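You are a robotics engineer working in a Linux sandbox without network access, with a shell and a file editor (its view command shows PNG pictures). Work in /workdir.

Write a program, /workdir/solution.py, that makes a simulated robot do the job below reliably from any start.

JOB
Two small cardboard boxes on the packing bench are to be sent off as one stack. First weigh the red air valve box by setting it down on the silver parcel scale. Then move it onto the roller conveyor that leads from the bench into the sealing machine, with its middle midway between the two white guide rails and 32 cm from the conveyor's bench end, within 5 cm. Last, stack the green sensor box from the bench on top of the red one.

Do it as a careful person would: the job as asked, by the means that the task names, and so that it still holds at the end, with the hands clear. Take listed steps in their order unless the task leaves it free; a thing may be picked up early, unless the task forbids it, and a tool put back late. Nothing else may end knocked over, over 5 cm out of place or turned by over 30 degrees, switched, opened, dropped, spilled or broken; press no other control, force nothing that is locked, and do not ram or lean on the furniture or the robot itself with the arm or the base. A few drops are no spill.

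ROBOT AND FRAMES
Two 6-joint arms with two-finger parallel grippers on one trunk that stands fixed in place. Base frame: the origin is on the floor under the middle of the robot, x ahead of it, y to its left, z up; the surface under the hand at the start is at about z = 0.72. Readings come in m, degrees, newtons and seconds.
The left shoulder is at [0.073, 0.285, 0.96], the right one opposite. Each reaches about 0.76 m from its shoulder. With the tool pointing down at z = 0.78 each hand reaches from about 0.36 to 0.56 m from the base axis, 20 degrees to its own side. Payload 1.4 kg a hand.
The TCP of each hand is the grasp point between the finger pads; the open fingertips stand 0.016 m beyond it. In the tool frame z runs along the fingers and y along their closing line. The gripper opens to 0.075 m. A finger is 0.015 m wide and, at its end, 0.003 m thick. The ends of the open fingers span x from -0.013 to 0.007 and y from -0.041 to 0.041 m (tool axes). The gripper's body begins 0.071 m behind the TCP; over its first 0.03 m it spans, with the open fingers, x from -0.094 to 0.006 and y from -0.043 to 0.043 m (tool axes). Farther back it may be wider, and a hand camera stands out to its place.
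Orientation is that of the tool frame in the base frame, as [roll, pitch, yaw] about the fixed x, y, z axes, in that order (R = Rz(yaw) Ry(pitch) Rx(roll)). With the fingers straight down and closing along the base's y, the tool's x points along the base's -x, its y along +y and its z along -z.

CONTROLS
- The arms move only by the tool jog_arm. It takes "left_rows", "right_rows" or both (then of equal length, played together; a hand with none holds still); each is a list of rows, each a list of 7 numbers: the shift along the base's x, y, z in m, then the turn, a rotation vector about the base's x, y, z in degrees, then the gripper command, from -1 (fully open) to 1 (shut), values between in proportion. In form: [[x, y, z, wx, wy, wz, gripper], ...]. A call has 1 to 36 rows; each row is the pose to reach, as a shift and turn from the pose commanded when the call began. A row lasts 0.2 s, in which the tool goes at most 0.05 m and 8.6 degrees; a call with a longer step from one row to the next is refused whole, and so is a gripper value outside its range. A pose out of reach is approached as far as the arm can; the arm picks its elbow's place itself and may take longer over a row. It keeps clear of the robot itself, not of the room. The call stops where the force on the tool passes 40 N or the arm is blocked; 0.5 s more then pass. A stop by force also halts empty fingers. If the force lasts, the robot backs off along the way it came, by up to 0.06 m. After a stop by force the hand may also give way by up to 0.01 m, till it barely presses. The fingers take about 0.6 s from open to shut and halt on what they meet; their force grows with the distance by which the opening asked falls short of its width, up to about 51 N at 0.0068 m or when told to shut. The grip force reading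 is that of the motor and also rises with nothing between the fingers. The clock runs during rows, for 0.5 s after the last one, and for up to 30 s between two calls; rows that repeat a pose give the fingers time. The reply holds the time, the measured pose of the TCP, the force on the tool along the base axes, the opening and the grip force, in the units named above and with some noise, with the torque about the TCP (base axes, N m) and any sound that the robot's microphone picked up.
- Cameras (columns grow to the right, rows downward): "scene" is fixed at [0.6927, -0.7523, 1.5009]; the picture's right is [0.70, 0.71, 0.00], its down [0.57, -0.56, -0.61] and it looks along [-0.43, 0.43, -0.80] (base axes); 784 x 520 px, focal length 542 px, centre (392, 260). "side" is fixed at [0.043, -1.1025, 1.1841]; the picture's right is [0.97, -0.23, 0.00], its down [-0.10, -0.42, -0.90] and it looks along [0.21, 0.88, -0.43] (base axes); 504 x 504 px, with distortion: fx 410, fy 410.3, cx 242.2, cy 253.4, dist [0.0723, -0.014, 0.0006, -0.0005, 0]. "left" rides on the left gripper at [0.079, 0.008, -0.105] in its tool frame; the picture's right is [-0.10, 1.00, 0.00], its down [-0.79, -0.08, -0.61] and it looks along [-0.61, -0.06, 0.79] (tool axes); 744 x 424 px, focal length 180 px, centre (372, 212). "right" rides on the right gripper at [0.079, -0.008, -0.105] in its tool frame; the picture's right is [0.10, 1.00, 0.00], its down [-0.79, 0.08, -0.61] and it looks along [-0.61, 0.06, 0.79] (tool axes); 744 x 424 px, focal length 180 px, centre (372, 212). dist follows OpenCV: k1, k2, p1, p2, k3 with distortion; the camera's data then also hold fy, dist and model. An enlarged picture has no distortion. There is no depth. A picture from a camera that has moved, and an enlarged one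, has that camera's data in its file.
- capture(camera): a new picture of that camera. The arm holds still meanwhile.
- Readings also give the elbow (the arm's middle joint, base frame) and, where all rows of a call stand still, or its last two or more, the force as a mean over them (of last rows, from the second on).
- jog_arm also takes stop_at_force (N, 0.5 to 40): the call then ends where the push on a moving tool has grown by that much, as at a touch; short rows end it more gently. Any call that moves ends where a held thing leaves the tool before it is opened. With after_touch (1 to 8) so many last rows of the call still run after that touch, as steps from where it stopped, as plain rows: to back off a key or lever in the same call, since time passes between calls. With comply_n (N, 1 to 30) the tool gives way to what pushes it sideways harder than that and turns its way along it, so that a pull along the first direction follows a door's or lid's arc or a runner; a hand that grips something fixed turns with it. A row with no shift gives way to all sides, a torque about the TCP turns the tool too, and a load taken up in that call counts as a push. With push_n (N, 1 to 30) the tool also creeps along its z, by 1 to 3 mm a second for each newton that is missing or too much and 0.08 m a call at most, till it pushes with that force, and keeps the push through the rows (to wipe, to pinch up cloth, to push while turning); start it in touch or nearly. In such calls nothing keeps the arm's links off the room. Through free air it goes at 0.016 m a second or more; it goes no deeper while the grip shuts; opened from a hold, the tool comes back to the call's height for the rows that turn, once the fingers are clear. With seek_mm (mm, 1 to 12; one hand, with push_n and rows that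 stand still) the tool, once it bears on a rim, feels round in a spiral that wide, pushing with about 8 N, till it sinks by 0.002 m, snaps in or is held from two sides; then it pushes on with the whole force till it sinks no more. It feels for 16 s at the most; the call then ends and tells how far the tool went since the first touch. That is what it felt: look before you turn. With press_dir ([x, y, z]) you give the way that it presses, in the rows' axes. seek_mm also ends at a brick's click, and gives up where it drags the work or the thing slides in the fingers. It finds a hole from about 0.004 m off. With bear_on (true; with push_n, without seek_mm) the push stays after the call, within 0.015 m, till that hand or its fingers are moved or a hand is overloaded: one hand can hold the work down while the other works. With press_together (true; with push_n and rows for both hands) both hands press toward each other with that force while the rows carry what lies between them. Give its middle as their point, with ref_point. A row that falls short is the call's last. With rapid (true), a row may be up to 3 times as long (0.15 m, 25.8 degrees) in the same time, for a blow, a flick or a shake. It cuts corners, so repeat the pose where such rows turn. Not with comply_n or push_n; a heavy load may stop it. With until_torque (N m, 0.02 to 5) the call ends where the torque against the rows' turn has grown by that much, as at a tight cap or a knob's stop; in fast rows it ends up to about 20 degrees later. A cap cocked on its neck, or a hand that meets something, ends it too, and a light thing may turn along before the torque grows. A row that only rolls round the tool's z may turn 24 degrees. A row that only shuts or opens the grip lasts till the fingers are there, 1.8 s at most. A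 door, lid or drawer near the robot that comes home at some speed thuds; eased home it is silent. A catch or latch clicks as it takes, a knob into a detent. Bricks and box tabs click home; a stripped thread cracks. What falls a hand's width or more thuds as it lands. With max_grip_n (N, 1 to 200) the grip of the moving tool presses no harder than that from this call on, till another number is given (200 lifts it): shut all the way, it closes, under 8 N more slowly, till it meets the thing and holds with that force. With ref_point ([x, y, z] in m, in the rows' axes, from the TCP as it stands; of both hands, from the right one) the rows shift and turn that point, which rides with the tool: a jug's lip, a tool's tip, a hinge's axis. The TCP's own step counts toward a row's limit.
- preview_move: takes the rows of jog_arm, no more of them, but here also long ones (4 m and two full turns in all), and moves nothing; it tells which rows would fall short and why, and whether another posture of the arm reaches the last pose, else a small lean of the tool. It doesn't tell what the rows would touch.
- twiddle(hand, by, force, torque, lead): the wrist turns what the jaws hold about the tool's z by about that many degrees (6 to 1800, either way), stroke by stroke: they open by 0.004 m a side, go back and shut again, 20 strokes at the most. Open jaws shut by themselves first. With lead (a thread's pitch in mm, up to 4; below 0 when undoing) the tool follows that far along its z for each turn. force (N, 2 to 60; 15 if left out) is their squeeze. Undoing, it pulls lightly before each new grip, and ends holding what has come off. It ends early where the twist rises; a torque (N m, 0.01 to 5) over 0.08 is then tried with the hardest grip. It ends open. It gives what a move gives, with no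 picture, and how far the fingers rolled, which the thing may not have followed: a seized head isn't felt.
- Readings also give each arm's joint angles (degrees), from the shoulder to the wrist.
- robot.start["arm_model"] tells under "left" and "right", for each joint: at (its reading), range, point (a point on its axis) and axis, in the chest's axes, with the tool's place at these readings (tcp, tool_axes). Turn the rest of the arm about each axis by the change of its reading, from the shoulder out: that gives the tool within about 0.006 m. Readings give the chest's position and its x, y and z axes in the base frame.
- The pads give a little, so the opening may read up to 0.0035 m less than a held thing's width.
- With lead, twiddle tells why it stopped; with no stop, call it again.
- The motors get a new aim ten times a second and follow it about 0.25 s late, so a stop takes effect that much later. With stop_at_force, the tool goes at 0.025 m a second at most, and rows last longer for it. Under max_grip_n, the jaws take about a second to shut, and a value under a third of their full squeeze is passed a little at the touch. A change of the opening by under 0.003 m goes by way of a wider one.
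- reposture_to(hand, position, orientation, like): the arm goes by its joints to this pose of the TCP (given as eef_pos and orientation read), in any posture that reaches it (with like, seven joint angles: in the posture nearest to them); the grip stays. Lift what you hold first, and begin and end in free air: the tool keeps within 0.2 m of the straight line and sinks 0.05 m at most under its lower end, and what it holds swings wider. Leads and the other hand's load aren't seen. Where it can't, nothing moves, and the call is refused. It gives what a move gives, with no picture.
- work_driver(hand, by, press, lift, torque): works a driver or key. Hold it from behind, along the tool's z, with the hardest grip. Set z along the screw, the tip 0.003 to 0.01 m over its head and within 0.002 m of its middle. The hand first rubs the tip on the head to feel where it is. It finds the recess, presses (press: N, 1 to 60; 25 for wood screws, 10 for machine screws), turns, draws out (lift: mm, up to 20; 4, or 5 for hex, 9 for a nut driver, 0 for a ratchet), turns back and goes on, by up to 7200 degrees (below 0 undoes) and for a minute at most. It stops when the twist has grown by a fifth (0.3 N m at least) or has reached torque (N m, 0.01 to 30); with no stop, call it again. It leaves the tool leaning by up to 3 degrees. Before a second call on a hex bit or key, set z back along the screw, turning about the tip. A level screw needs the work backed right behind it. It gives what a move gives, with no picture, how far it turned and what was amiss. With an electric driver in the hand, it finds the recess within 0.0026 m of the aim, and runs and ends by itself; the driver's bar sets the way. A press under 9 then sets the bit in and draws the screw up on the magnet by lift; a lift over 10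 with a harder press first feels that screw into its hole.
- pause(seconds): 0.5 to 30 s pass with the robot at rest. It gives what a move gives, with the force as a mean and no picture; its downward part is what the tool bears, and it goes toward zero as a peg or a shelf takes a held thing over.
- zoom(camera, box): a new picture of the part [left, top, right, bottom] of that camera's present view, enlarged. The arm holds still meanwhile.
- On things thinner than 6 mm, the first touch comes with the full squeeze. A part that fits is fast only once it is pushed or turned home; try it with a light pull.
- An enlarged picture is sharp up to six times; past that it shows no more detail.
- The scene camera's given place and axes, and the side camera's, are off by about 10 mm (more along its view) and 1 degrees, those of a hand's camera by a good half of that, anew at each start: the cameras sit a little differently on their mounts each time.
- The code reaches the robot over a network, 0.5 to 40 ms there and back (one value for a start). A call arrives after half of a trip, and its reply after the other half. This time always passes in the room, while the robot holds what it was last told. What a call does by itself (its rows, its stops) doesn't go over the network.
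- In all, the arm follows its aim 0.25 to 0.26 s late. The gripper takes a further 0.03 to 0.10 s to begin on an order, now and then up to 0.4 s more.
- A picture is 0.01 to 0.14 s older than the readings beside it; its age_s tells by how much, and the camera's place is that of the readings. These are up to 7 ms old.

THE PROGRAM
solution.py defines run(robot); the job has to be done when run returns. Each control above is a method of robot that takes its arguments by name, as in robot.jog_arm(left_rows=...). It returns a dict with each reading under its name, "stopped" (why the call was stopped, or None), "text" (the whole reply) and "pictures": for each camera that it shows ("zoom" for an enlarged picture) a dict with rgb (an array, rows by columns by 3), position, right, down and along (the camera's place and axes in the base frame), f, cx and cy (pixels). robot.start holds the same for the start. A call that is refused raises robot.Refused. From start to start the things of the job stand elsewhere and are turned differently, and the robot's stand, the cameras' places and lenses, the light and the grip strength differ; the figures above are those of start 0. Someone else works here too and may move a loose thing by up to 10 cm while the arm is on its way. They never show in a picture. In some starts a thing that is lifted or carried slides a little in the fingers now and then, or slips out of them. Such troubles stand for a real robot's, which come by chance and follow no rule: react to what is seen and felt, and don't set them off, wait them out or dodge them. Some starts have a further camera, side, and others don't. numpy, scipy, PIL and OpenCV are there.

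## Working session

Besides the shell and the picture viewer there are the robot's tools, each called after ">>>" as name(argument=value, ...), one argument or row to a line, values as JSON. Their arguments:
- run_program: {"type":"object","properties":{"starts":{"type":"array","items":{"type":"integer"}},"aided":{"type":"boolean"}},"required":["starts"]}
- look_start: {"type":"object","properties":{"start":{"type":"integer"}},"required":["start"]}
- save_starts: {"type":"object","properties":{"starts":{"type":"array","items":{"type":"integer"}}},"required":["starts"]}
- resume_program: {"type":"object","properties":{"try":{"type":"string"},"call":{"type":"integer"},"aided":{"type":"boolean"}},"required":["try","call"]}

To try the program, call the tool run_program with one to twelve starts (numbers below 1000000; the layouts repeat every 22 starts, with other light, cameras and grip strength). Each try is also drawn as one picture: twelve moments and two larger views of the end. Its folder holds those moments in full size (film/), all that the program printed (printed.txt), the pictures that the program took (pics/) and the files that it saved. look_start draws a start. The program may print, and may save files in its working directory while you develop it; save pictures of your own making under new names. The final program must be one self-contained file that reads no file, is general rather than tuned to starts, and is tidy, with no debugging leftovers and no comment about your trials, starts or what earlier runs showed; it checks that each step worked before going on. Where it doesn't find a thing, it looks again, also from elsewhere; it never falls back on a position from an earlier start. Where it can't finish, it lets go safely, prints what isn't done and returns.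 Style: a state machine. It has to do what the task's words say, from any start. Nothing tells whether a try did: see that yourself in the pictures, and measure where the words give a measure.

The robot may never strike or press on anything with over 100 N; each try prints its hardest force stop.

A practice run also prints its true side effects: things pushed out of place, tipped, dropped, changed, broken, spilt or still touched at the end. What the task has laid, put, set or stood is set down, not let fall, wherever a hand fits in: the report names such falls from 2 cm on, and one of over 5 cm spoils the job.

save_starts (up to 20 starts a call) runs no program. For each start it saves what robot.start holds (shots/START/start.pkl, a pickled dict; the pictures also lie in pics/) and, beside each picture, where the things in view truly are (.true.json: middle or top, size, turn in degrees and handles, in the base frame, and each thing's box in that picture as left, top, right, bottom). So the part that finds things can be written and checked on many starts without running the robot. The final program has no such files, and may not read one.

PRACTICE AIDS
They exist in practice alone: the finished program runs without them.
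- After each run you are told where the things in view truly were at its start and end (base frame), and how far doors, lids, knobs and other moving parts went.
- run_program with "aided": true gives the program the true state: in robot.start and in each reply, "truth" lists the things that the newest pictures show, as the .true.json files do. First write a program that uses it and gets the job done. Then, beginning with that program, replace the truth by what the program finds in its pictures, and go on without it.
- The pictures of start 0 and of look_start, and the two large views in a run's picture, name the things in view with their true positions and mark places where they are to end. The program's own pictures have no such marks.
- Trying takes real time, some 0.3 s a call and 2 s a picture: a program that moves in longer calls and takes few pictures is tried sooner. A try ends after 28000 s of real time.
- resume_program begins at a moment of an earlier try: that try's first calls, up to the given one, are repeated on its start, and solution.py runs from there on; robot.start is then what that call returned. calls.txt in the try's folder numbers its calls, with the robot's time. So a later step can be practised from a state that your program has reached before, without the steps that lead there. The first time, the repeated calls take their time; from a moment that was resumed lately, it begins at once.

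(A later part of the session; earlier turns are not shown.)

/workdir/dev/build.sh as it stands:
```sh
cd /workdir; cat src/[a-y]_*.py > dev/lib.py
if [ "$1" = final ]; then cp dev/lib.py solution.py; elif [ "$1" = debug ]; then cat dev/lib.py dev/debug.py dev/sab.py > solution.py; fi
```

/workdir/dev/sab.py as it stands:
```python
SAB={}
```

>>> run_program(
  starts=[1122,1123,1124,1125,1126,1127,1128,1129,1130,1131,1132],
)

```text
start 1122: the program ran to its end; ended at 132 s after 113 calls; force stops 0; side effects: none; picture: runs/043_start1122/film.png
truly, at the start (base frame, m): parts pack middle [0.392, -0.288, 0.747], turned 16.0 degrees; parcel scale pan top [0.462, -0.533, 0.74], turned 90.0 degrees; infeed conveyor top [0.025, -0.536, 0.72], turned 90.0 degrees; parts pack middle [0.614, -0.358, 0.742], turned -100.0 degrees; measuring jug middle [0.45, 0.18, 0.794], turned 70.0 degrees; first infeed roller middle [0.308, -0.568, 0.698], turned to 0.0 degrees (shut 0.0, open 360.0); parcel scale middle [0.48, -0.533, 0.731], turned 90.0 degrees; second infeed roller middle [0.247, -0.568, 0.698], turned to 0.0 degrees (shut 0.0, open 360.0); third infeed roller middle [0.185, -0.568, 0.698], turned to 0.0 degrees (shut 0.0, open 360.0); parcel scale tare button middle [0.566, -0.478, 0.741], slid to -0.0 (shut 0.0, open 0.002); fourth infeed roller middle [0.124, -0.568, 0.698], turned to 0.0 degrees (shut 0.0, open 360.0); fifth infeed roller middle [0.062, -0.568, 0.698], turned to 0.0 degrees (shut 0.0, open 360.0); sixth infeed roller middle [0.001, -0.568, 0.698], turned to 0.0 degrees (shut 0.0, open 360.0)
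truly, at the end (base frame, m): parts pack middle [0.029, -0.544, 0.745], turned -1.0 degrees; parcel scale pan top [0.462, -0.533, 0.74], turned 90.0 degrees; infeed conveyor top [0.025, -0.536, 0.72], turned 90.0 degrees; parts pack middle [0.027, -0.547, 0.79], turned -3.0 degrees; pen pot middle [0.43, 0.59, 0.771], turned 90.0 degrees; measuring jug middle [0.45, 0.18, 0.794], turned 70.0 degrees; spray bottle trigger middle [0.595, 0.558, 0.947], turned to -0.0 degrees (shut 0.0, open 20.0); first infeed roller middle [0.308, -0.568, 0.698], turned to 0.0 degrees (shut 0.0, open 360.0); second infeed roller middle [0.247, -0.568, 0.698], turned to 0.0 degrees (shut 0.0, open 360.0); parcel scale middle [0.48, -0.533, 0.731], turned 90.0 degrees; third infeed roller middle [0.185, -0.568, 0.698], turned to 0.0 degrees (shut 0.0, open 360.0); parcel scale tare button middle [0.566, -0.478, 0.741], slid to -0.0 (shut 0.0, open 0.002); fourth infeed roller middle [0.124, -0.568, 0.698], turned to 0.0 degrees (shut 0.0, open 360.0); spray bottle middle [0.63, 0.57, 0.857], turned 20.0 degrees
truly, parts that move: first infeed roller turns from 0 (shut) to 360 (open) degrees: 0 at the start, 0 to 0 on the way, 0 at the end; second infeed roller turns from 0 (shut) to 360 (open) degrees: 0 at the start, 0 to 0 on the way, 0 at the end; third infeed roller turns from 0 (shut) to 360 (open) degrees: 0 at the start, 0 to 0 on the way, 0 at the end; parcel scale tare button slides from 0 (shut) to 2 (open) mm: -0 at the start, -0 to -0 on the way, -0 at the end; fourth infeed roller turns from 0 (shut) to 360 (open) degrees: 0 at the start, 0 to 0 on the way, 0 at the end; fifth infeed roller turns from 0 (shut) to 360 (open) degrees: 0 at the start, 0 to 0 on the way,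 0 at the end; sixth infeed roller turns from 0 (shut) to 360 (open) degrees: 0 at the start, 0 to 0 on the way, 0 at the end; spray bottle trigger turns from 0 (shut) to 20 (open) degrees: -0 at the start, -0 to -0 on the way, -0 at the end
The red box is weighed.
set_down: stopped in row 1 (right hand): the held thing left the tool; the commanded pose is now the measured one
The red box has left the hand.
Done: the red box is weighed and lies on the conveyor, with the green box on top.

start 1123: the program ran to its end; ended at 121 s after 100 calls; force stops 0; side effects: none; picture: runs/043_start1123/film.png
truly, at the start (base frame, m): parts pack middle [0.452, -0.229, 0.747], turned -171.0 degrees; parcel scale pan top [0.425, -0.55, 0.74], turned 90.0 degrees; infeed conveyor top [0.025, -0.586, 0.72], turned 90.0 degrees; parts pack middle [0.592, -0.365, 0.742], turned 110.0 degrees; measuring jug middle [0.45, 0.13, 0.794], turned 70.0 degrees; parcel scale middle [0.443, -0.55, 0.731], turned 90.0 degrees; first infeed roller middle [0.308, -0.618, 0.698], turned to 0.0 degrees (shut 0.0, open 360.0); parcel scale tare button middle [0.529, -0.495, 0.741], slid to -0.0 (shut 0.0, open 0.002); second infeed roller middle [0.247, -0.618, 0.698], turned to 0.0 degrees (shut 0.0, open 360.0); third infeed roller middle [0.185, -0.618, 0.698], turned to 0.0 degrees (shut 0.0, open 360.0); fourth infeed roller middle [0.124, -0.618, 0.698], turned to 0.0 degrees (shut 0.0, open 360.0); fifth infeed roller middle [0.062, -0.618, 0.698], turned to 0.0 degrees (shut 0.0, open 360.0)
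truly, at the end (base frame, m): parts pack middle [0.033, -0.588, 0.745], turned -179.0 degrees; parcel scale pan top [0.425, -0.55, 0.74], turned 90.0 degrees; infeed conveyor top [0.025, -0.586, 0.72], turned 90.0 degrees; parts pack middle [0.036, -0.589, 0.79], turned 1.0 degrees; pen pot middle [0.43, 0.54, 0.771], turned 90.0 degrees; spray bottle trigger middle [0.595, 0.508, 0.947], turned to -0.0 degrees (shut 0.0, open 20.0); parcel scale middle [0.443, -0.55, 0.731], turned 90.0 degrees; measuring jug middle [0.45, 0.13, 0.794], turned 70.0 degrees; parcel scale tare button middle [0.529, -0.495, 0.741], slid to -0.0 (shut 0.0, open 0.002); spray bottle middle [0.63, 0.52, 0.857], turned 20.0 degrees; first infeed roller middle [0.308, -0.618, 0.698], turned to 0.0 degrees (shut 0.0, open 360.0); second infeed roller middle [0.247, -0.618, 0.698], turned to 0.0 degrees (shut 0.0, open 360.0); third infeed roller middle [0.185, -0.618, 0.698], turned to 0.0 degrees (shut 0.0, open 360.0)
truly, parts that move: first infeed roller turns from 0 (shut) to 360 (open) degrees: 0 at the start, 0 to 0 on the way, 0 at the end; parcel scale tare button slides from 0 (shut) to 2 (open) mm: -0 at the start, -0 to -0 on the way, -0 at the end; second infeed roller turns from 0 (shut) to 360 (open) degrees: 0 at the start, 0 to 0 on the way, 0 at the end; third infeed roller turns from 0 (shut) to 360 (open) degrees: 0 at the start, 0 to 0 on the way, 0 at the end; fourth infeed roller turns from 0 (shut) to 360 (open) degrees: 0 at the start, 0 to 0 on the way, 0 at the end; fifth infeed roller turns from 0 (shut) to 360 (open) degrees: 0 at the start, 0 to 0 on the way, 0 at the end; spray bottle trigger turns from 0 (shut) to 20 (open) degrees: -0 at the start, -0 to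 -0 on the way, -0 at the end; sixth infeed roller turns from 0 (shut) to 360 (open) degrees: 0 at the start, 0 to 0 on the way, 0 at the end
The red box is weighed.
Done: the red box is weighed and lies on the conveyor, with the green box on top.

start 1124: the program ran to its end; ended at 225 s after 172 calls; force stops 0; side effects: none; picture: runs/043_start1124/film.png
truly, at the start (base frame, m): parts pack middle [0.564, -0.245, 0.747], turned 109.0 degrees; parcel scale pan top [0.549, -0.5, 0.74], turned 90.0 degrees; infeed conveyor top [0.075, -0.537, 0.72], turned 90.0 degrees; parts pack middle [0.726, -0.233, 0.742], turned 56.0 degrees; measuring jug middle [0.5, 0.18, 0.794], turned 70.0 degrees; first infeed roller middle [0.358, -0.568, 0.698], turned to 0.0 degrees (shut 0.0, open 360.0); second infeed roller middle [0.297, -0.568, 0.698], turned to 0.0 degrees (shut 0.0, open 360.0); parcel scale middle [0.567, -0.5, 0.731], turned 90.0 degrees; third infeed roller middle [0.235, -0.568, 0.698], turned to 0.0 degrees (shut 0.0, open 360.0); fourth infeed roller middle [0.174, -0.568, 0.698], turned to 0.0 degrees (shut 0.0, open 360.0); parcel scale tare button middle [0.653, -0.445, 0.741], slid to -0.0 (shut 0.0, open 0.002); fifth infeed roller middle [0.112, -0.568, 0.698], turned to 0.0 degrees (shut 0.0, open 360.0); sixth infeed roller middle [0.051, -0.568, 0.698], turned to 0.0 degrees (shut 0.0, open 360.0)
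truly, at the end (base frame, m): parts pack middle [0.091, -0.535, 0.745], turned 180.0 degrees; parcel scale pan top [0.549, -0.5, 0.74], turned 90.0 degrees; infeed conveyor top [0.075, -0.537, 0.72], turned 90.0 degrees; parts pack middle [0.091, -0.535, 0.79], turned 179.0 degrees; pen pot middle [0.48, 0.59, 0.771], turned 90.0 degrees; measuring jug middle [0.5, 0.18, 0.794], turned 70.0 degrees; second infeed roller middle [0.297, -0.568, 0.698], turned to 0.0 degrees (shut 0.0, open 360.0); third infeed roller middle [0.235, -0.568, 0.698], turned to 0.0 degrees (shut 0.0, open 360.0); first infeed roller middle [0.358, -0.568, 0.698], turned to 0.0 degrees (shut 0.0, open 360.0); fourth infeed roller middle [0.174, -0.568, 0.698], turned to 0.0 degrees (shut 0.0, open 360.0); spray bottle trigger middle [0.646, 0.557, 0.947], turned to -0.0 degrees (shut 0.0, open 20.0); parcel scale middle [0.567, -0.5, 0.731], turned 90.0 degrees; fifth infeed roller middle [0.112, -0.568, 0.698], turned to -0.0 degrees (shut 0.0, open 360.0)
truly, parts that move: first infeed roller turns from 0 (shut) to 360 (open) degrees: 0 at the start, 0 to 0 on the way, 0 at the end; second infeed roller turns from 0 (shut) to 360 (open) degrees: 0 at the start, 0 to 0 on the way, 0 at the end; third infeed roller turns from 0 (shut) to 360 (open) degrees: 0 at the start, 0 to 0 on the way, 0 at the end; fourth infeed roller turns from 0 (shut) to 360 (open) degrees: 0 at the start, 0 to 0 on the way, 0 at the end; parcel scale tare button slides from 0 (shut) to 2 (open) mm: -0 at the start, -0 to -0 on the way, -0 at the end; fifth infeed roller turns from 0 (shut) to 360 (open) degrees: 0 at the start, 0 to 0 on the way, -0 at the end; sixth infeed roller turns from 0 (shut) to 360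 (open) degrees: 0 at the start, 0 to 0 on the way, -0 at the end; spray bottle trigger turns from 0 (shut) to 20 (open) degrees: -0 at the start, -0 to -0 on the way, -0 at the end
The red box is weighed.
draw_nearer: stopped in row 2 (right hand): the arm was blocked (hand on something outside); the commanded pose is now the measured one
draw_nearer: the arm fell short
recover: the arm fell short
Done: the red box is weighed and lies on the conveyor, with the green box on top.

start 1125: the program ran to its end; ended at 151 s after 127 calls; force stops 0; side effects: none; picture: runs/043_start1125/film.png
truly, at the start (base frame, m): parts pack middle [0.444, 0.148, 0.747], turned -39.0 degrees; parcel scale pan top [0.599, 0.054, 0.74], turned 135.0 degrees; infeed conveyor top [0.362, -0.326, 0.72], turned 135.0 degrees; parts pack middle [0.535, 0.346, 0.742], turned -147.0 degrees; third infeed roller middle [0.497, -0.235, 0.698], turned to 0.0 degrees (shut 0.0, open 360.0); fourth infeed roller middle [0.454, -0.279, 0.698], turned to 0.0 degrees (shut 0.0, open 360.0); second infeed roller middle [0.541, -0.192, 0.698], turned to 0.0 degrees (shut 0.0, open 360.0); fifth infeed roller middle [0.41, -0.322, 0.698], turned to 0.0 degrees (shut 0.0, open 360.0); first infeed roller middle [0.584, -0.148, 0.698], turned to 0.0 degrees (shut 0.0, open 360.0); measuring jug middle [0.192, 0.521, 0.794], turned 148.0 degrees; sixth infeed roller middle [0.367, -0.366, 0.698], turned to 0.0 degrees (shut 0.0, open 360.0); parcel scale middle [0.612, 0.067, 0.731], turned 135.0 degrees; parcel scale tare button middle [0.634, 0.167, 0.741], slid to -0.0 (shut 0.0, open 0.002); seventh infeed roller middle [0.323, -0.409, 0.698], turned to 0.0 degrees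 (shut 0.0, open 360.0); plain side flap of box a-twelve middle [0.626, 0.52, 1.025], turned to -5.0 degrees (shut 90.0, open -10.0); eighth infeed roller middle [0.28, -0.453, 0.698], turned to 0.0 degrees (shut 0.0, open 360.0)
truly, at the end (base frame, m): parts pack middle [0.372, -0.32, 0.745], turned 42.0 degrees; parcel scale pan top [0.599, 0.054, 0.74], turned 135.0 degrees; infeed conveyor top [0.362, -0.326, 0.72], turned 135.0 degrees; parts pack middle [0.374, -0.322, 0.79], turned -139.0 degrees; measuring jug middle [0.192, 0.521, 0.794], turned 148.0 degrees; sixth infeed roller middle [0.367, -0.366, 0.698], turned to -0.0 degrees (shut 0.0, open 360.0); seventh infeed roller middle [0.323, -0.409, 0.698], turned to 0.0 degrees (shut 0.0, open 360.0); fifth infeed roller middle [0.41, -0.322, 0.698], turned to -0.0 degrees (shut 0.0, open 360.0); eighth infeed roller middle [0.28, -0.453, 0.698], turned to 0.0 degrees (shut 0.0, open 360.0); fourth infeed roller middle [0.454, -0.279, 0.698], turned to 0.0 degrees (shut 0.0, open 360.0); ninth infeed roller middle [0.236, -0.496, 0.698], turned to 0.0 degrees (shut 0.0, open 360.0); third infeed roller middle [0.497, -0.235, 0.698], turned to 0.0 degrees (shut 0.0, open 360.0); flap kicker middle [0.082, -0.593, 1.141], turned to -0.0 degrees (shut 0.0, open 92.0); tenth infeed roller middle [0.193, -0.54, 0.698], turned to 0.0 degrees (shut 0.0, open 360.0); plain side flap of box a-twelve middle [0.626, 0.52, 1.025], turned to -5.0 degrees (shut 90.0, open -10.0); second infeed roller middle [0.541, -0.192, 0.698], turned to 0.0 degrees (shut 0.0, open 360.0)
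truly, parts that move: third infeed roller turns from 0 (shut) to 360 (open) degrees: 0 at the start, 0 to 0 on the way, 0 at the end; fourth infeed roller turns from 0 (shut) to 360 (open) degrees: 0 at the start, 0 to 0 on the way, 0 at the end; second infeed roller turns from 0 (shut) to 360 (open) degrees: 0 at the start, 0 to 0 on the way, 0 at the end; fifth infeed roller turns from 0 (shut) to 360 (open) degrees: 0 at the start, 0 to 0 on the way, -0 at the end; first infeed roller turns from 0 (shut) to 360 (open) degrees: 0 at the start, 0 to 0 on the way, 0 at the end; sixth infeed roller turns from 0 (shut) to 360 (open) degrees: 0 at the start, 0 to 0 on the way, -0 at the end; parcel scale tare button slides from 0 (shut) to 2 (open) mm: -0 at the start, -0 to -0 on the way, -0 at the end; seventh infeed roller turns from 0 (shut) to 360 (open) degrees: 0 at the start, 0 to 0 on the way, 0 at the end
The red box is weighed.
Done: the red box is weighed and lies on the conveyor, with the green box on top.

start 1126: the program ran to its end; ended at 133 s after 109 calls; force stops 0; side effects: none; picture: runs/043_start1126/film.png
truly, at the start (base frame, m): parts pack middle [0.417, -0.289, 0.747], turned 93.0 degrees; parcel scale pan top [0.423, -0.5, 0.74], turned 90.0 degrees; infeed conveyor top [0.025, -0.537, 0.72], turned 90.0 degrees; parts pack middle [0.548, -0.278, 0.742], turned 167.0 degrees; parcel scale middle [0.441, -0.5, 0.731], turned 90.0 degrees; parcel scale tare button middle [0.527, -0.445, 0.741], slid to -0.0 (shut 0.0, open 0.002); measuring jug middle [0.45, 0.18, 0.794], turned 70.0 degrees; first infeed roller middle [0.308, -0.568, 0.698], turned to 0.0 degrees (shut 0.0, open 360.0); second infeed roller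 middle [0.247, -0.568, 0.698], turned to 0.0 degrees (shut 0.0, open 360.0); third infeed roller middle [0.185, -0.568, 0.698], turned to 0.0 degrees (shut 0.0, open 360.0); fourth infeed roller middle [0.124, -0.568, 0.698], turned to 0.0 degrees (shut 0.0, open 360.0); fifth infeed roller middle [0.062, -0.568, 0.698], turned to 0.0 degrees (shut 0.0, open 360.0)
truly, at the end (base frame, m): parts pack middle [0.032, -0.54, 0.745], turned -3.0 degrees; parcel scale pan top [0.423, -0.5, 0.74], turned 90.0 degrees; infeed conveyor top [0.025, -0.537, 0.72], turned 90.0 degrees; parts pack middle [0.034, -0.538, 0.79], turned -3.0 degrees; pen pot middle [0.43, 0.59, 0.771], turned 90.0 degrees; measuring jug middle [0.45, 0.18, 0.794], turned 70.0 degrees; parcel scale middle [0.441, -0.5, 0.731], turned 90.0 degrees; spray bottle trigger middle [0.596, 0.557, 0.947], turned to -0.0 degrees (shut 0.0, open 20.0); parcel scale tare button middle [0.527, -0.445, 0.741], slid to -0.0 (shut 0.0, open 0.002); first infeed roller middle [0.308, -0.568, 0.698], turned to 0.0 degrees (shut 0.0, open 360.0); second infeed roller middle [0.247, -0.568, 0.698], turned to 0.0 degrees (shut 0.0, open 360.0); third infeed roller middle [0.185, -0.568, 0.698], turned to 0.0 degrees (shut 0.0, open 360.0); fourth infeed roller middle [0.124, -0.568, 0.698], turned to 0.0 degrees (shut 0.0, open 360.0); spray bottle middle [0.63, 0.57, 0.857], turned 20.0 degrees
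truly, parts that move: parcel scale tare button slides from 0 (shut) to 2 (open) mm: -0 at the start, -0 to -0 on the way, -0 at the end; first infeed roller turns from 0 (shut) to 360 (open) degrees: 0 at the start, 0 to 0 on the way, 0 at the end; second infeed roller turns from 0 (shut) to 360 (open) degrees: 0 at the start, 0 to 0 on the way, 0 at the end; third infeed roller turns from 0 (shut) to 360 (open) degrees: 0 at the start, 0 to 0 on the way, 0 at the end; fourth infeed roller turns from 0 (shut) to 360 (open) degrees: 0 at the start, 0 to 0 on the way, 0 at the end; fifth infeed roller turns from 0 (shut) to 360 (open) degrees: 0 at the start, 0 to 0 on the way, -0 at the end; spray bottle trigger turns from 0 (shut) to 20 (open) degrees: -0 at the start, -0 to -0 on the way, -0 at the end; sixth infeed roller turns from 0 (shut) to 360 (open) degrees: 0 at the start, 0 to 0 on the way, -0 at the end
The red box is weighed.
Done: the red box is weighed and lies on the conveyor, with the green box on top.

start 1127: the program ran to its end; ended at 122 s after 102 calls; force stops 0; side effects: none; picture: runs/043_start1127/film.png
truly, at the start (base frame, m): parts pack middle [0.383, 0.222, 0.747], turned -16.0 degrees; parcel scale pan top [0.569, 0.312, 0.74], turned 180.0 degrees; infeed conveyor top [0.536, -0.125, 0.72], turned 180.0 degrees; parts pack middle [0.314, 0.389, 0.742], turned -97.0 degrees; parcel scale tare button middle [0.514, 0.416, 0.741], slid to -0.0 (shut 0.0, open 0.002); fourth infeed roller middle [0.568, -0.027, 0.698], turned to 0.0 degrees (shut 0.0, open 360.0); fifth infeed roller middle [0.568, -0.088, 0.698], turned to 0.0 degrees (shut 0.0, open 360.0); third infeed roller middle [0.568, 0.035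, 0.698], turned to 0.0 degrees (shut 0.0, open 360.0); parcel scale middle [0.569, 0.33, 0.731], turned 180.0 degrees; sixth infeed roller middle [0.568, -0.15, 0.698], turned to 0.0 degrees (shut 0.0, open 360.0); second infeed roller middle [0.568, 0.096, 0.698], turned to 0.0 degrees (shut 0.0, open 360.0); plain side flap of box a-twelve middle [0.125, 0.66, 1.025], turned to -5.0 degrees (shut 90.0, open -10.0); seventh infeed roller middle [0.568, -0.211, 0.698], turned to 0.0 degrees (shut 0.0, open 360.0); first infeed roller middle [0.568, 0.158, 0.698], turned to 0.0 degrees (shut 0.0, open 360.0); eighth infeed roller middle [0.568, -0.272, 0.698], turned to 0.0 degrees (shut 0.0, open 360.0)
truly, at the end (base frame, m): parts pack middle [0.539, -0.121, 0.745], turned 122.0 degrees; parcel scale pan top [0.569, 0.312, 0.74], turned 180.0 degrees; infeed conveyor top [0.536, -0.125, 0.72], turned 180.0 degrees; parts pack middle [0.538, -0.122, 0.79], turned 122.0 degrees; plain side flap of box a-twelve middle [0.125, 0.66, 1.025], turned to -5.0 degrees (shut 90.0, open -10.0); parcel scale tare button middle [0.514, 0.416, 0.741], slid to -0.0 (shut 0.0, open 0.002); flap kicker middle [0.527, -0.512, 1.141], turned to -0.0 degrees (shut 0.0, open 92.0); sealed parcel middle [0.53, 0.6, 0.772], turned -177.0 degrees; near end flap of the unmarked box middle [0.536, -0.607, 0.949], turned to 86.7 degrees (shut 90.0, open -10.0); eighth infeed roller middle [0.568, -0.272, 0.698], turned to 0.0 degrees (shut 0.0, open 360.0); ninth infeed roller middle [0.568, -0.334, 0.698], turned to 0.0 degrees (shut 0.0, open 360.0); parcel scale middle [0.569, 0.33, 0.731], turned 180.0 degrees; far end flap of box a-twelve middle [0.363, 0.823, 1.023], turned to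 -3.0 degrees (shut 90.0, open -10.0); seventh infeed roller middle [0.568, -0.211, 0.698], turned to 0.0 degrees (shut 0.0, open 360.0); tenth infeed roller middle [0.568, -0.395, 0.698], turned to 0.0 degrees (shut 0.0, open 360.0); sixth infeed roller middle [0.568, -0.15, 0.698], turned to 0.0 degrees (shut 0.0, open 360.0)
truly, parts that move: parcel scale tare button slides from 0 (shut) to 2 (open) mm: -0 at the start, -0 to -0 on the way, -0 at the end; fourth infeed roller turns from 0 (shut) to 360 (open) degrees: 0 at the start, 0 to 0 on the way, 0 at the end; fifth infeed roller turns from 0 (shut) to 360 (open) degrees: 0 at the start, 0 to 0 on the way, 0 at the end; third infeed roller turns from 0 (shut) to 360 (open) degrees: 0 at the start, 0 to 0 on the way, 0 at the end; sixth infeed roller turns from 0 (shut) to 360 (open) degrees: 0 at the start, 0 to 0 on the way, 0 at the end; second infeed roller turns from 0 (shut) to 360 (open) degrees: 0 at the start, 0 to 0 on the way, 0 at the end; plain side flap of box a-twelve turns from 90 (shut) to -10 (open) degrees: -5 at the start, -5 to -5 on the way, -5 at the end; seventh infeed roller turns from 0 (shut) to 360 (open) degrees: 0 at the start, 0 to 0 on the way, 0 at the end
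The red box is weighed.
approach: the arm fell short
Done: the red box is weighed and lies on the conveyor, with the green box on top.

start 1128: the program ran to its end; ended at 128 s after 101 calls; force stops 0; side effects: none; picture: runs/043_start1128/film.png
truly, at the start (base frame, m): parts pack middle [0.52, -0.29, 0.747], turned -12.0 degrees; parcel scale pan top [0.512, -0.44, 0.74], turned 90.0 degrees; infeed conveyor top [0.075, -0.537, 0.72], turned 90.0 degrees; parts pack middle [0.589, -0.091, 0.742], turned 73.0 degrees; second infeed roller middle [0.297, -0.568, 0.698], turned to 0.0 degrees (shut 0.0, open 360.0); third infeed roller middle [0.235, -0.568, 0.698], turned to 0.0 degrees (shut 0.0, open 360.0); first infeed roller middle [0.358, -0.568, 0.698], turned to 0.0 degrees (shut 0.0, open 360.0); measuring jug middle [0.5, 0.18, 0.794], turned 70.0 degrees; parcel scale middle [0.53, -0.44, 0.731], turned 90.0 degrees; fourth infeed roller middle [0.174, -0.568, 0.698], turned to 0.0 degrees (shut 0.0, open 360.0); fifth infeed roller middle [0.112, -0.568, 0.698], turned to 0.0 degrees (shut 0.0, open 360.0); parcel scale tare button middle [0.616, -0.385, 0.741], slid to -0.0 (shut 0.0, open 0.002); sixth infeed roller middle [0.051, -0.568, 0.698], turned to 0.0 degrees (shut 0.0, open 360.0); seventh infeed roller middle [-0.011, -0.568, 0.698], turned to 0.0 degrees (shut 0.0, open 360.0)
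truly, at the end (base frame, m): parts pack middle [0.081, -0.534, 0.745], turned -178.0 degrees; parcel scale pan top [0.512, -0.44, 0.74], turned 90.0 degrees; infeed conveyor top [0.075, -0.537, 0.72], turned 90.0 degrees; parts pack middle [0.082, -0.531, 0.79], turned -178.0 degrees; pen pot middle [0.48, 0.59, 0.771], turned 90.0 degrees; parcel scale middle [0.53, -0.44, 0.731], turned 90.0 degrees; measuring jug middle [0.5, 0.18, 0.794], turned 70.0 degrees; second infeed roller middle [0.297, -0.568, 0.698], turned to 0.0 degrees (shut 0.0, open 360.0); third infeed roller middle [0.235, -0.568, 0.698], turned to 0.0 degrees (shut 0.0, open 360.0); first infeed roller middle [0.358, -0.568, 0.698], turned to 0.0 degrees (shut 0.0, open 360.0); fourth infeed roller middle [0.174, -0.568, 0.698], turned to 0.0 degrees (shut 0.0, open 360.0); spray bottle trigger middle [0.646, 0.557, 0.947], turned to -0.0 degrees (shut 0.0, open 20.0); parcel scale tare button middle [0.616, -0.385, 0.741], slid to -0.0 (shut 0.0, open 0.002); fifth infeed roller middle [0.112, -0.568, 0.698], turned to -0.0 degrees (shut 0.0, open 360.0)
truly, parts that move: second infeed roller turns from 0 (shut) to 360 (open) degrees: 0 at the start, 0 to 0 on the way, 0 at the end; third infeed roller turns from 0 (shut) to 360 (open) degrees: 0 at the start, 0 to 0 on the way, 0 at the end; first infeed roller turns from 0 (shut) to 360 (open) degrees: 0 at the start, 0 to 0 on the way, 0 at the end; fourth infeed roller turns from 0 (shut) to 360 (open) degrees: 0 at the start, 0 to 0 on the way, 0 at the end; fifth infeed roller turns from 0 (shut) to 360 (open) degrees: 0 at the start, 0 to 0 on the way, -0 at the end; parcel scale tare button slides from 0 (shut) to 2 (open) mm: -0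 at the start, -0 to -0 on the way, -0 at the end; sixth infeed roller turns from 0 (shut) to 360 (open) degrees: 0 at the start, 0 to 0 on the way, 0 at the end; seventh infeed roller turns from 0 (shut) to 360 (open) degrees: 0 at the start, 0 to 0 on the way, 0 at the end
The red box is weighed.
Done: the red box is weighed and lies on the conveyor, with the green box on top.

start 1129: the program ran to its end; ended at 110 s after 89 calls; force stops 0; side effects: none; picture: runs/043_start1129/film.png
truly, at the start (base frame, m): parts pack middle [0.483, -0.136, 0.747], turned -10.0 degrees; parcel scale pan top [0.462, -0.451, 0.74], turned 90.0 degrees; infeed conveyor top [0.025, -0.537, 0.72], turned 90.0 degrees; parts pack middle [0.437, -0.256, 0.742], turned 17.0 degrees; measuring jug middle [0.45, 0.18, 0.794], turned 70.0 degrees; parcel scale middle [0.48, -0.451, 0.731], turned 90.0 degrees; parcel scale tare button middle [0.566, -0.396, 0.741], slid to -0.0 (shut 0.0, open 0.002); first infeed roller middle [0.308, -0.568, 0.698], turned to 0.0 degrees (shut 0.0, open 360.0); second infeed roller middle [0.247, -0.568, 0.698], turned to 0.0 degrees (shut 0.0, open 360.0); third infeed roller middle [0.185, -0.568, 0.698], turned to 0.0 degrees (shut 0.0, open 360.0); fourth infeed roller middle [0.124, -0.568, 0.698], turned to 0.0 degrees (shut 0.0, open 360.0); fifth infeed roller middle [0.062, -0.568, 0.698], turned to 0.0 degrees (shut 0.0, open 360.0)
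truly, at the end (base frame, m): parts pack middle [0.029, -0.537, 0.745], turned 2.0 degrees; parcel scale pan top [0.462, -0.451, 0.74], turned 90.0 degrees; infeed conveyor top [0.025, -0.537, 0.72], turned 90.0 degrees; parts pack middle [0.027, -0.538, 0.79], turned 2.0 degrees; pen pot middle [0.43, 0.59, 0.771], turned 90.0 degrees; parcel scale middle [0.48, -0.451, 0.731], turned 90.0 degrees; measuring jug middle [0.45, 0.18, 0.794], turned 70.0 degrees; spray bottle trigger middle [0.596, 0.557, 0.947], turned to -0.0 degrees (shut 0.0, open 20.0); parcel scale tare button middle [0.566, -0.396, 0.741], slid to -0.0 (shut 0.0, open 0.002); first infeed roller middle [0.308, -0.568, 0.698], turned to 0.0 degrees (shut 0.0, open 360.0); second infeed roller middle [0.247, -0.568, 0.698], turned to 0.0 degrees (shut 0.0, open 360.0); third infeed roller middle [0.185, -0.568, 0.698], turned to 0.0 degrees (shut 0.0, open 360.0); fourth infeed roller middle [0.124, -0.568, 0.698], turned to 0.0 degrees (shut 0.0, open 360.0); spray bottle middle [0.63, 0.57, 0.857], turned 20.0 degrees
truly, parts that move: parcel scale tare button slides from 0 (shut) to 2 (open) mm: -0 at the start, -0 to -0 on the way, -0 at the end; first infeed roller turns from 0 (shut) to 360 (open) degrees: 0 at the start, 0 to 0 on the way, 0 at the end; second infeed roller turns from 0 (shut) to 360 (open) degrees: 0 at the start, 0 to 0 on the way, 0 at the end; third infeed roller turns from 0 (shut) to 360 (open) degrees: 0 at the start, 0 to 0 on the way, 0 at the end; fourth infeed roller turns from 0 (shut) to 360 (open) degrees: 0 at the start, 0 to 0 on the way, 0 at the end; fifth infeed roller turns from 0 (shut) to 360 (open) degrees: 0 at the start, 0 to 0 on the way, 0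 at the end; spray bottle trigger turns from 0 (shut) to 20 (open) degrees: -0 at the start, -0 to -0 on the way, -0 at the end; sixth infeed roller turns from 0 (shut) to 360 (open) degrees: 0 at the start, 0 to 0 on the way, 0 at the end
The red box is weighed.
Done: the red box is weighed and lies on the conveyor, with the green box on top.

start 1130: the program ran to its end; ended at 113 s after 100 calls; force stops 0; side effects: none; picture: runs/043_start1130/film.png
truly, at the start (base frame, m): parts pack middle [0.442, -0.379, 0.747], turned 24.0 degrees; parcel scale pan top [0.512, -0.538, 0.74], turned 90.0 degrees; infeed conveyor top [0.075, -0.536, 0.72], turned 90.0 degrees; parts pack middle [0.597, -0.248, 0.742], turned 16.0 degrees; measuring jug middle [0.5, 0.18, 0.794], turned 70.0 degrees; second infeed roller middle [0.297, -0.568, 0.698], turned to 0.0 degrees (shut 0.0, open 360.0); third infeed roller middle [0.235, -0.568, 0.698], turned to 0.0 degrees (shut 0.0, open 360.0); first infeed roller middle [0.358, -0.568, 0.698], turned to 0.0 degrees (shut 0.0, open 360.0); fourth infeed roller middle [0.174, -0.568, 0.698], turned to 0.0 degrees (shut 0.0, open 360.0); fifth infeed roller middle [0.112, -0.568, 0.698], turned to 0.0 degrees (shut 0.0, open 360.0); parcel scale middle [0.53, -0.538, 0.731], turned 90.0 degrees; sixth infeed roller middle [0.051, -0.568, 0.698], turned to 0.0 degrees (shut 0.0, open 360.0)
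truly, at the end (base frame, m): parts pack middle [0.085, -0.541, 0.745], turned 0.0 degrees; parcel scale pan top [0.512, -0.538, 0.74], turned 90.0 degrees; infeed conveyor top [0.075, -0.536, 0.72], turned 90.0 degrees; parts pack middle [0.083, -0.541, 0.79], turned 1.0 degrees; pen pot middle [0.48, 0.59, 0.771], turned 90.0 degrees; measuring jug middle [0.5, 0.18, 0.794], turned 70.0 degrees; second infeed roller middle [0.297, -0.568, 0.698], turned to 0.0 degrees (shut 0.0, open 360.0); third infeed roller middle [0.235, -0.568, 0.698], turned to 0.0 degrees (shut 0.0, open 360.0); first infeed roller middle [0.358, -0.568, 0.698], turned to 0.0 degrees (shut 0.0, open 360.0); fourth infeed roller middle [0.174, -0.568, 0.698], turned to 0.0 degrees (shut 0.0, open 360.0); spray bottle trigger middle [0.645, 0.558, 0.947], turned to -0.0 degrees (shut 0.0, open 20.0); fifth infeed roller middle [0.112, -0.568, 0.698], turned to -0.0 degrees (shut 0.0, open 360.0); parcel scale middle [0.53, -0.538, 0.731], turned 90.0 degrees
truly, parts that move: second infeed roller turns from 0 (shut) to 360 (open) degrees: 0 at the start, 0 to 0 on the way, 0 at the end; third infeed roller turns from 0 (shut) to 360 (open) degrees: 0 at the start, 0 to 0 on the way, 0 at the end; first infeed roller turns from 0 (shut) to 360 (open) degrees: 0 at the start, 0 to 0 on the way, 0 at the end; fourth infeed roller turns from 0 (shut) to 360 (open) degrees: 0 at the start, 0 to 0 on the way, 0 at the end; fifth infeed roller turns from 0 (shut) to 360 (open) degrees: 0 at the start, 0 to 0 on the way, -0 at the end; sixth infeed roller turns from 0 (shut) to 360 (open) degrees: 0 at the start, 0 to 0 on the way, 0 at the end; spray bottle trigger turns from 0 (shut) to 20 (open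) degrees: -0 at the start, -0 to -0 on the way, -0 at the end; seventh infeed roller turns from 0 (shut) to 360 (open) degrees: 0 at the start, 0 to 0 on the way, 0 at the end
The red box is weighed.
Done: the red box is weighed and lies on the conveyor, with the green box on top.

start 1131: the program ran to its end; ended at 176 s after 151 calls; force stops 0; side effects: none; picture: runs/043_start1131/film.png
truly, at the start (base frame, m): parts pack middle [0.517, -0.263, 0.747], turned 75.0 degrees; parcel scale pan top [0.562, -0.444, 0.74], turned 90.0 degrees; infeed conveyor top [0.125, -0.537, 0.72], turned 90.0 degrees; parts pack middle [0.683, -0.16, 0.742], turned -100.0 degrees; second infeed roller middle [0.347, -0.568, 0.698], turned to 0.0 degrees (shut 0.0, open 360.0); third infeed roller middle [0.285, -0.568, 0.698], turned to 0.0 degrees (shut 0.0, open 360.0); first infeed roller middle [0.408, -0.568, 0.698], turned to 0.0 degrees (shut 0.0, open 360.0); parcel scale middle [0.58, -0.444, 0.731], turned 90.0 degrees; measuring jug middle [0.55, 0.18, 0.794], turned 70.0 degrees; fourth infeed roller middle [0.224, -0.568, 0.698], turned to 0.0 degrees (shut 0.0, open 360.0); fifth infeed roller middle [0.162, -0.568, 0.698], turned to 0.0 degrees (shut 0.0, open 360.0); parcel scale tare button middle [0.666, -0.389, 0.741], slid to -0.0 (shut 0.0, open 0.002); sixth infeed roller middle [0.101, -0.568, 0.698], turned to 0.0 degrees (shut 0.0, open 360.0)
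truly, at the end (base frame, m): parts pack middle [0.132, -0.538, 0.745], turned 0.0 degrees; parcel scale pan top [0.562, -0.444, 0.74], turned 90.0 degrees; infeed conveyor top [0.125, -0.537, 0.72], turned 90.0 degrees; parts pack middle [0.132, -0.54, 0.79], turned 180.0 degrees; third infeed roller middle [0.285, -0.568, 0.698], turned to 0.0 degrees (shut 0.0, open 360.0); fourth infeed roller middle [0.224, -0.568, 0.698], turned to 0.0 degrees (shut 0.0, open 360.0); pen pot middle [0.53, 0.59, 0.771], turned 90.0 degrees; second infeed roller middle [0.347, -0.568, 0.698], turned to 0.0 degrees (shut 0.0, open 360.0); fifth infeed roller middle [0.162, -0.568, 0.698], turned to 0.0 degrees (shut 0.0, open 360.0); first infeed roller middle [0.408, -0.568, 0.698], turned to 0.0 degrees (shut 0.0, open 360.0); parcel scale middle [0.58, -0.444, 0.731], turned 90.0 degrees; measuring jug middle [0.55, 0.18, 0.794], turned 70.0 degrees; sixth infeed roller middle [0.101, -0.568, 0.698], turned to 0.0 degrees (shut 0.0, open 360.0)
truly, parts that move: second infeed roller turns from 0 (shut) to 360 (open) degrees: 0 at the start, 0 to 0 on the way, 0 at the end; third infeed roller turns from 0 (shut) to 360 (open) degrees: 0 at the start, 0 to 0 on the way, 0 at the end; first infeed roller turns from 0 (shut) to 360 (open) degrees: 0 at the start, 0 to 0 on the way, 0 at the end; fourth infeed roller turns from 0 (shut) to 360 (open) degrees: 0 at the start, 0 to 0 on the way, 0 at the end; fifth infeed roller turns from 0 (shut) to 360 (open) degrees: 0 at the start, 0 to 0 on the way, 0 at the end; parcel scale tare button slides from 0 (shut) to 2 (open) mm: -0 at the start, -0 to -0 on the way, -0 at the end; sixth infeed roller turns from 0 (shut) to 360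 (open) degrees: 0 at the start, 0 to 0 on the way, 0 at the end; seventh infeed roller turns from 0 (shut) to 360 (open) degrees: 0 at the start, 0 to 0 on the way, 0 at the end
The red box is weighed.
Done: the red box is weighed and lies on the conveyor, with the green box on top.

start 1132: the program ran to its end; ended at 115 s after 102 calls; force stops 0; side effects: none; picture: runs/043_start1132/film.png
truly, at the start (base frame, m): parts pack middle [0.478, -0.267, 0.747], turned -65.0 degrees; parcel scale pan top [0.562, -0.457, 0.74], turned 90.0 degrees; infeed conveyor top [0.125, -0.537, 0.72], turned 90.0 degrees; parts pack middle [0.661, -0.25, 0.742], turned -166.0 degrees; second infeed roller middle [0.347, -0.568, 0.698], turned to 0.0 degrees (shut 0.0, open 360.0); third infeed roller middle [0.285, -0.568, 0.698], turned to 0.0 degrees (shut 0.0, open 360.0); first infeed roller middle [0.408, -0.568, 0.698], turned to 0.0 degrees (shut 0.0, open 360.0); fourth infeed roller middle [0.224, -0.568, 0.698], turned to 0.0 degrees (shut 0.0, open 360.0); parcel scale middle [0.58, -0.457, 0.731], turned 90.0 degrees; fifth infeed roller middle [0.162, -0.568, 0.698], turned to 0.0 degrees (shut 0.0, open 360.0); measuring jug middle [0.55, 0.18, 0.794], turned 70.0 degrees; parcel scale tare button middle [0.666, -0.402, 0.741], slid to -0.0 (shut 0.0, open 0.002); sixth infeed roller middle [0.101, -0.568, 0.698], turned to 0.0 degrees (shut 0.0, open 360.0); seventh infeed roller middle [0.039, -0.568, 0.698], turned to 0.0 degrees (shut 0.0, open 360.0)
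truly, at the end (base frame, m): parts pack middle [0.127, -0.53, 0.745], turned 179.0 degrees; parcel scale pan top [0.562, -0.457, 0.74], turned 90.0 degrees; infeed conveyor top [0.125, -0.537, 0.72], turned 90.0 degrees; parts pack middle [0.125, -0.53, 0.79], turned 179.0 degrees; third infeed roller middle [0.285, -0.568, 0.698], turned to 0.0 degrees (shut 0.0, open 360.0); fourth infeed roller middle [0.224, -0.568, 0.698], turned to 0.0 degrees (shut 0.0, open 360.0); pen pot middle [0.53, 0.59, 0.771], turned 90.0 degrees; second infeed roller middle [0.347, -0.568, 0.698], turned to 0.0 degrees (shut 0.0, open 360.0); fifth infeed roller middle [0.162, -0.568, 0.698], turned to -0.0 degrees (shut 0.0, open 360.0); first infeed roller middle [0.408, -0.568, 0.698], turned to 0.0 degrees (shut 0.0, open 360.0); measuring jug middle [0.55, 0.18, 0.794], turned 70.0 degrees; parcel scale middle [0.58, -0.457, 0.731], turned 90.0 degrees; sixth infeed roller middle [0.101, -0.568, 0.698], turned to 0.0 degrees (shut 0.0, open 360.0)
truly, parts that move: second infeed roller turns from 0 (shut) to 360 (open) degrees: 0 at the start, 0 to 0 on the way, 0 at the end; third infeed roller turns from 0 (shut) to 360 (open) degrees: 0 at the start, 0 to 0 on the way, 0 at the end; first infeed roller turns from 0 (shut) to 360 (open) degrees: 0 at the start, 0 to 0 on the way, 0 at the end; fourth infeed roller turns from 0 (shut) to 360 (open) degrees: 0 at the start, 0 to 0 on the way, 0 at the end; fifth infeed roller turns from 0 (shut) to 360 (open) degrees: 0 at the start, 0 to 0 on the way, -0 at the end; parcel scale tare button slides from 0 (shut) to 2 (open) mm: -0 at the start, -0 to -0 on the way, -0 at the end; sixth infeed roller turns from 0 (shut) to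 360 (open) degrees: 0 at the start, 0 to 0 on the way, 0 at the end; seventh infeed roller turns from 0 (shut) to 360 (open) degrees: 0 at the start, 0 to 0 on the way, 0 at the end
The red box is weighed.
Done: the red box is weighed and lies on the conveyor, with the green box on top.
```

```bash
cd /workdir && head -3 runs/043_start1124/calls.txt | cut -c1-250; sed -n 84,150p runs/043_start1124/calls.txt | cut -c1-130; ls runs/043_start1124/pics | grep png | tr '\n' ' '
```

```text
1 0.1 s capture
2 6.4 s jog_arm
3 8.5 s jog_arm
84 97.4 s jog_arm
85 98.5 s jog_arm
86 99.2 s jog_arm
87 99.2 s capture
88 104.8 s jog_arm
89 105.6 s jog_arm
90 105.6 s capture
91 107.2 s jog_arm
92 108.2 s jog_arm
93 109.7 s jog_arm
94 110.6 s jog_arm
95 112.0 s jog_arm
96 113.9 s jog_arm
97 114.9 s pause
98 114.9 s capture
99 120.7 s jog_arm
100 121.4 s jog_arm
101 121.5 s capture
102 126.5 s jog_arm
103 126.6 s capture
104 130.7 s jog_arm
105 132.5 s jog_arm
106 133.7 s jog_arm
107 133.7 s capture
108 134.7 s jog_arm
109 134.8 s capture
110 137.2 s jog_arm
111 138.7 s jog_arm
112 140.2 s jog_arm
113 141.6 s jog_arm
114 143.1 s jog_arm
115 144.5 s jog_arm
116 146.0 s pause
117 147.6 s jog_arm
118 149.7 s jog_arm
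119 152.9 s jog_arm
120 152.9 s capture
121 156.1 s jog_arm
122 156.2 s capture
123 159.9 s jog_arm
124 162.1 s jog_arm
125 163.2 s jog_arm
126 163.2 s capture
127 164.4 s jog_arm
128 164.4 s capture
129 166.9 s jog_arm
130 168.3 s jog_arm
131 169.8 s jog_arm
132 171.4 s jog_arm
133 173.2 s jog_arm
134 174.7 s pause
135 176.6 s jog_arm
136 178.7 s jog_arm
137 180.3 s pause
138 181.4 s jog_arm
139 183.5 s jog_arm
140 186.6 s jog_arm
141 186.6 s capture
142 191.6 s jog_arm
143 191.6 s capture
144 192.6 s jog_arm
145 193.6 s jog_arm
146 194.7 s jog_arm
147 194.7 s capture
148 195.7 s jog_arm
149 195.7 s capture
150 196.5 s jog_arm
000_left.png 000_right.png 000_scene.png 000_side.png 001_scene.png 005_right.png 008_right.png 010_right.png 014_right.png 017_right.png 019_right.png 025_right.png 029_right.png 032_right.png 043_right.png 045_right.png 049_right.png 052_right.png 054_right.png 056_right.png 061_right.png 065_right.png 068_right.png 082_right.png 084_right.png 089_right.png 091_right.png 093_right.png 098_right.png 103_right.png 107_right.png 116_right.png 120_scene.png 122_right.png 127_right.png 129_right.png 142_right.png 145_right.png 149_right.png 152_right.png 167_right.png 169_right.png 174_right.png 176_right.png 178_right.png 183_right.png 188_right.png 190_right.png 192_right.png 199_right.png 200_right.png 
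```

View /workdir/runs/043_start1124/film.png

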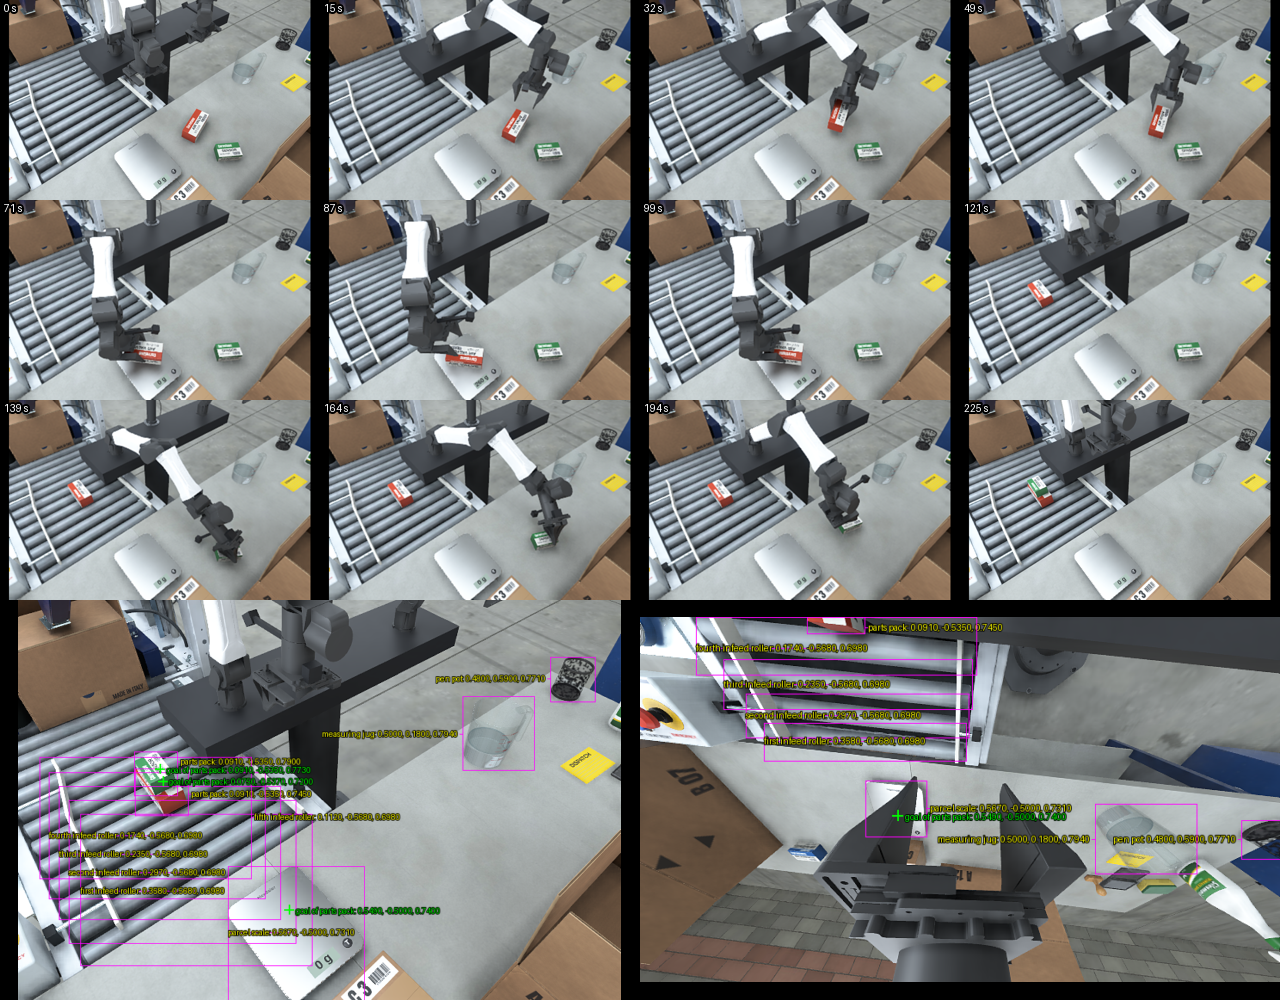

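```bash
cd /workdir && cp solution.py dev/final_043.py && sh dev/build.sh debug
```

```text
(no output)
```

>>> run_program(
  starts=[1124],
  aided=true,
)

```text
start 1124: the program ran to its end; ended at 180 s after 137 calls; force stops 0; side effects: none; picture: runs/044_start1124/film.png
truly, at the start (base frame, m): parts pack middle [0.564, -0.245, 0.747], turned 109.0 degrees; parcel scale pan top [0.549, -0.5, 0.74], turned 90.0 degrees; infeed conveyor top [0.075, -0.537, 0.72], turned 90.0 degrees; parts pack middle [0.726, -0.233, 0.742], turned 56.0 degrees; measuring jug middle [0.5, 0.18, 0.794], turned 70.0 degrees; first infeed roller middle [0.358, -0.568, 0.698], turned to 0.0 degrees (shut 0.0, open 360.0); second infeed roller middle [0.297, -0.568, 0.698], turned to 0.0 degrees (shut 0.0, open 360.0); parcel scale middle [0.567, -0.5, 0.731], turned 90.0 degrees; third infeed roller middle [0.235, -0.568, 0.698], turned to 0.0 degrees (shut 0.0, open 360.0); fourth infeed roller middle [0.174, -0.568, 0.698], turned to 0.0 degrees (shut 0.0, open 360.0); parcel scale tare button middle [0.653, -0.445, 0.741], slid to -0.0 (shut 0.0, open 0.002); fifth infeed roller middle [0.112, -0.568, 0.698], turned to 0.0 degrees (shut 0.0, open 360.0); sixth infeed roller middle [0.051, -0.568, 0.698], turned to 0.0 degrees (shut 0.0, open 360.0)
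truly, at the end (base frame, m): parts pack middle [0.087, -0.537, 0.745], turned 180.0 degrees; parcel scale pan top [0.549, -0.5, 0.74], turned 90.0 degrees; infeed conveyor top [0.075, -0.537, 0.72], turned 90.0 degrees; parts pack middle [0.089, -0.536, 0.79], turned 1.0 degrees; pen pot middle [0.48, 0.59, 0.771], turned 90.0 degrees; measuring jug middle [0.5, 0.18, 0.794], turned 70.0 degrees; second infeed roller middle [0.297, -0.568, 0.698], turned to 0.0 degrees (shut 0.0, open 360.0); third infeed roller middle [0.235, -0.568, 0.698], turned to 0.0 degrees (shut 0.0, open 360.0); first infeed roller middle [0.358, -0.568, 0.698], turned to 0.0 degrees (shut 0.0, open 360.0); fourth infeed roller middle [0.174, -0.568, 0.698], turned to 0.0 degrees (shut 0.0, open 360.0); fifth infeed roller middle [0.112, -0.568, 0.698], turned to -0.0 degrees (shut 0.0, open 360.0); spray bottle trigger middle [0.646, 0.557, 0.947], turned to -0.0 degrees (shut 0.0, open 20.0); parcel scale middle [0.567, -0.5, 0.731], turned 90.0 degrees
truly, parts that move: first infeed roller turns from 0 (shut) to 360 (open) degrees: 0 at the start, 0 to 0 on the way, 0 at the end; second infeed roller turns from 0 (shut) to 360 (open) degrees: 0 at the start, 0 to 0 on the way, 0 at the end; third infeed roller turns from 0 (shut) to 360 (open) degrees: 0 at the start, 0 to 0 on the way, 0 at the end; fourth infeed roller turns from 0 (shut) to 360 (open) degrees: 0 at the start, 0 to 0 on the way, 0 at the end; parcel scale tare button slides from 0 (shut) to 2 (open) mm: -0 at the start, -0 to -0 on the way, -0 at the end; fifth infeed roller turns from 0 (shut) to 360 (open) degrees: 0 at the start, 0 to 0 on the way, -0 at the end; sixth infeed roller turns from 0 (shut) to 360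 (open) degrees: 0 at the start, 0 to 0 on the way, -0 at the end; spray bottle trigger turns from 0 (shut) to 20 (open) degrees: -0 at the start, -0 to -0 on the way, -0 at the end
The red box is weighed.
draw_nearer: stopped in row 5 (right hand): the arm was blocked (hand on something outside); the commanded pose is now the measured one
Done: the red box is weighed and lies on the conveyor, with the green box on top.
```

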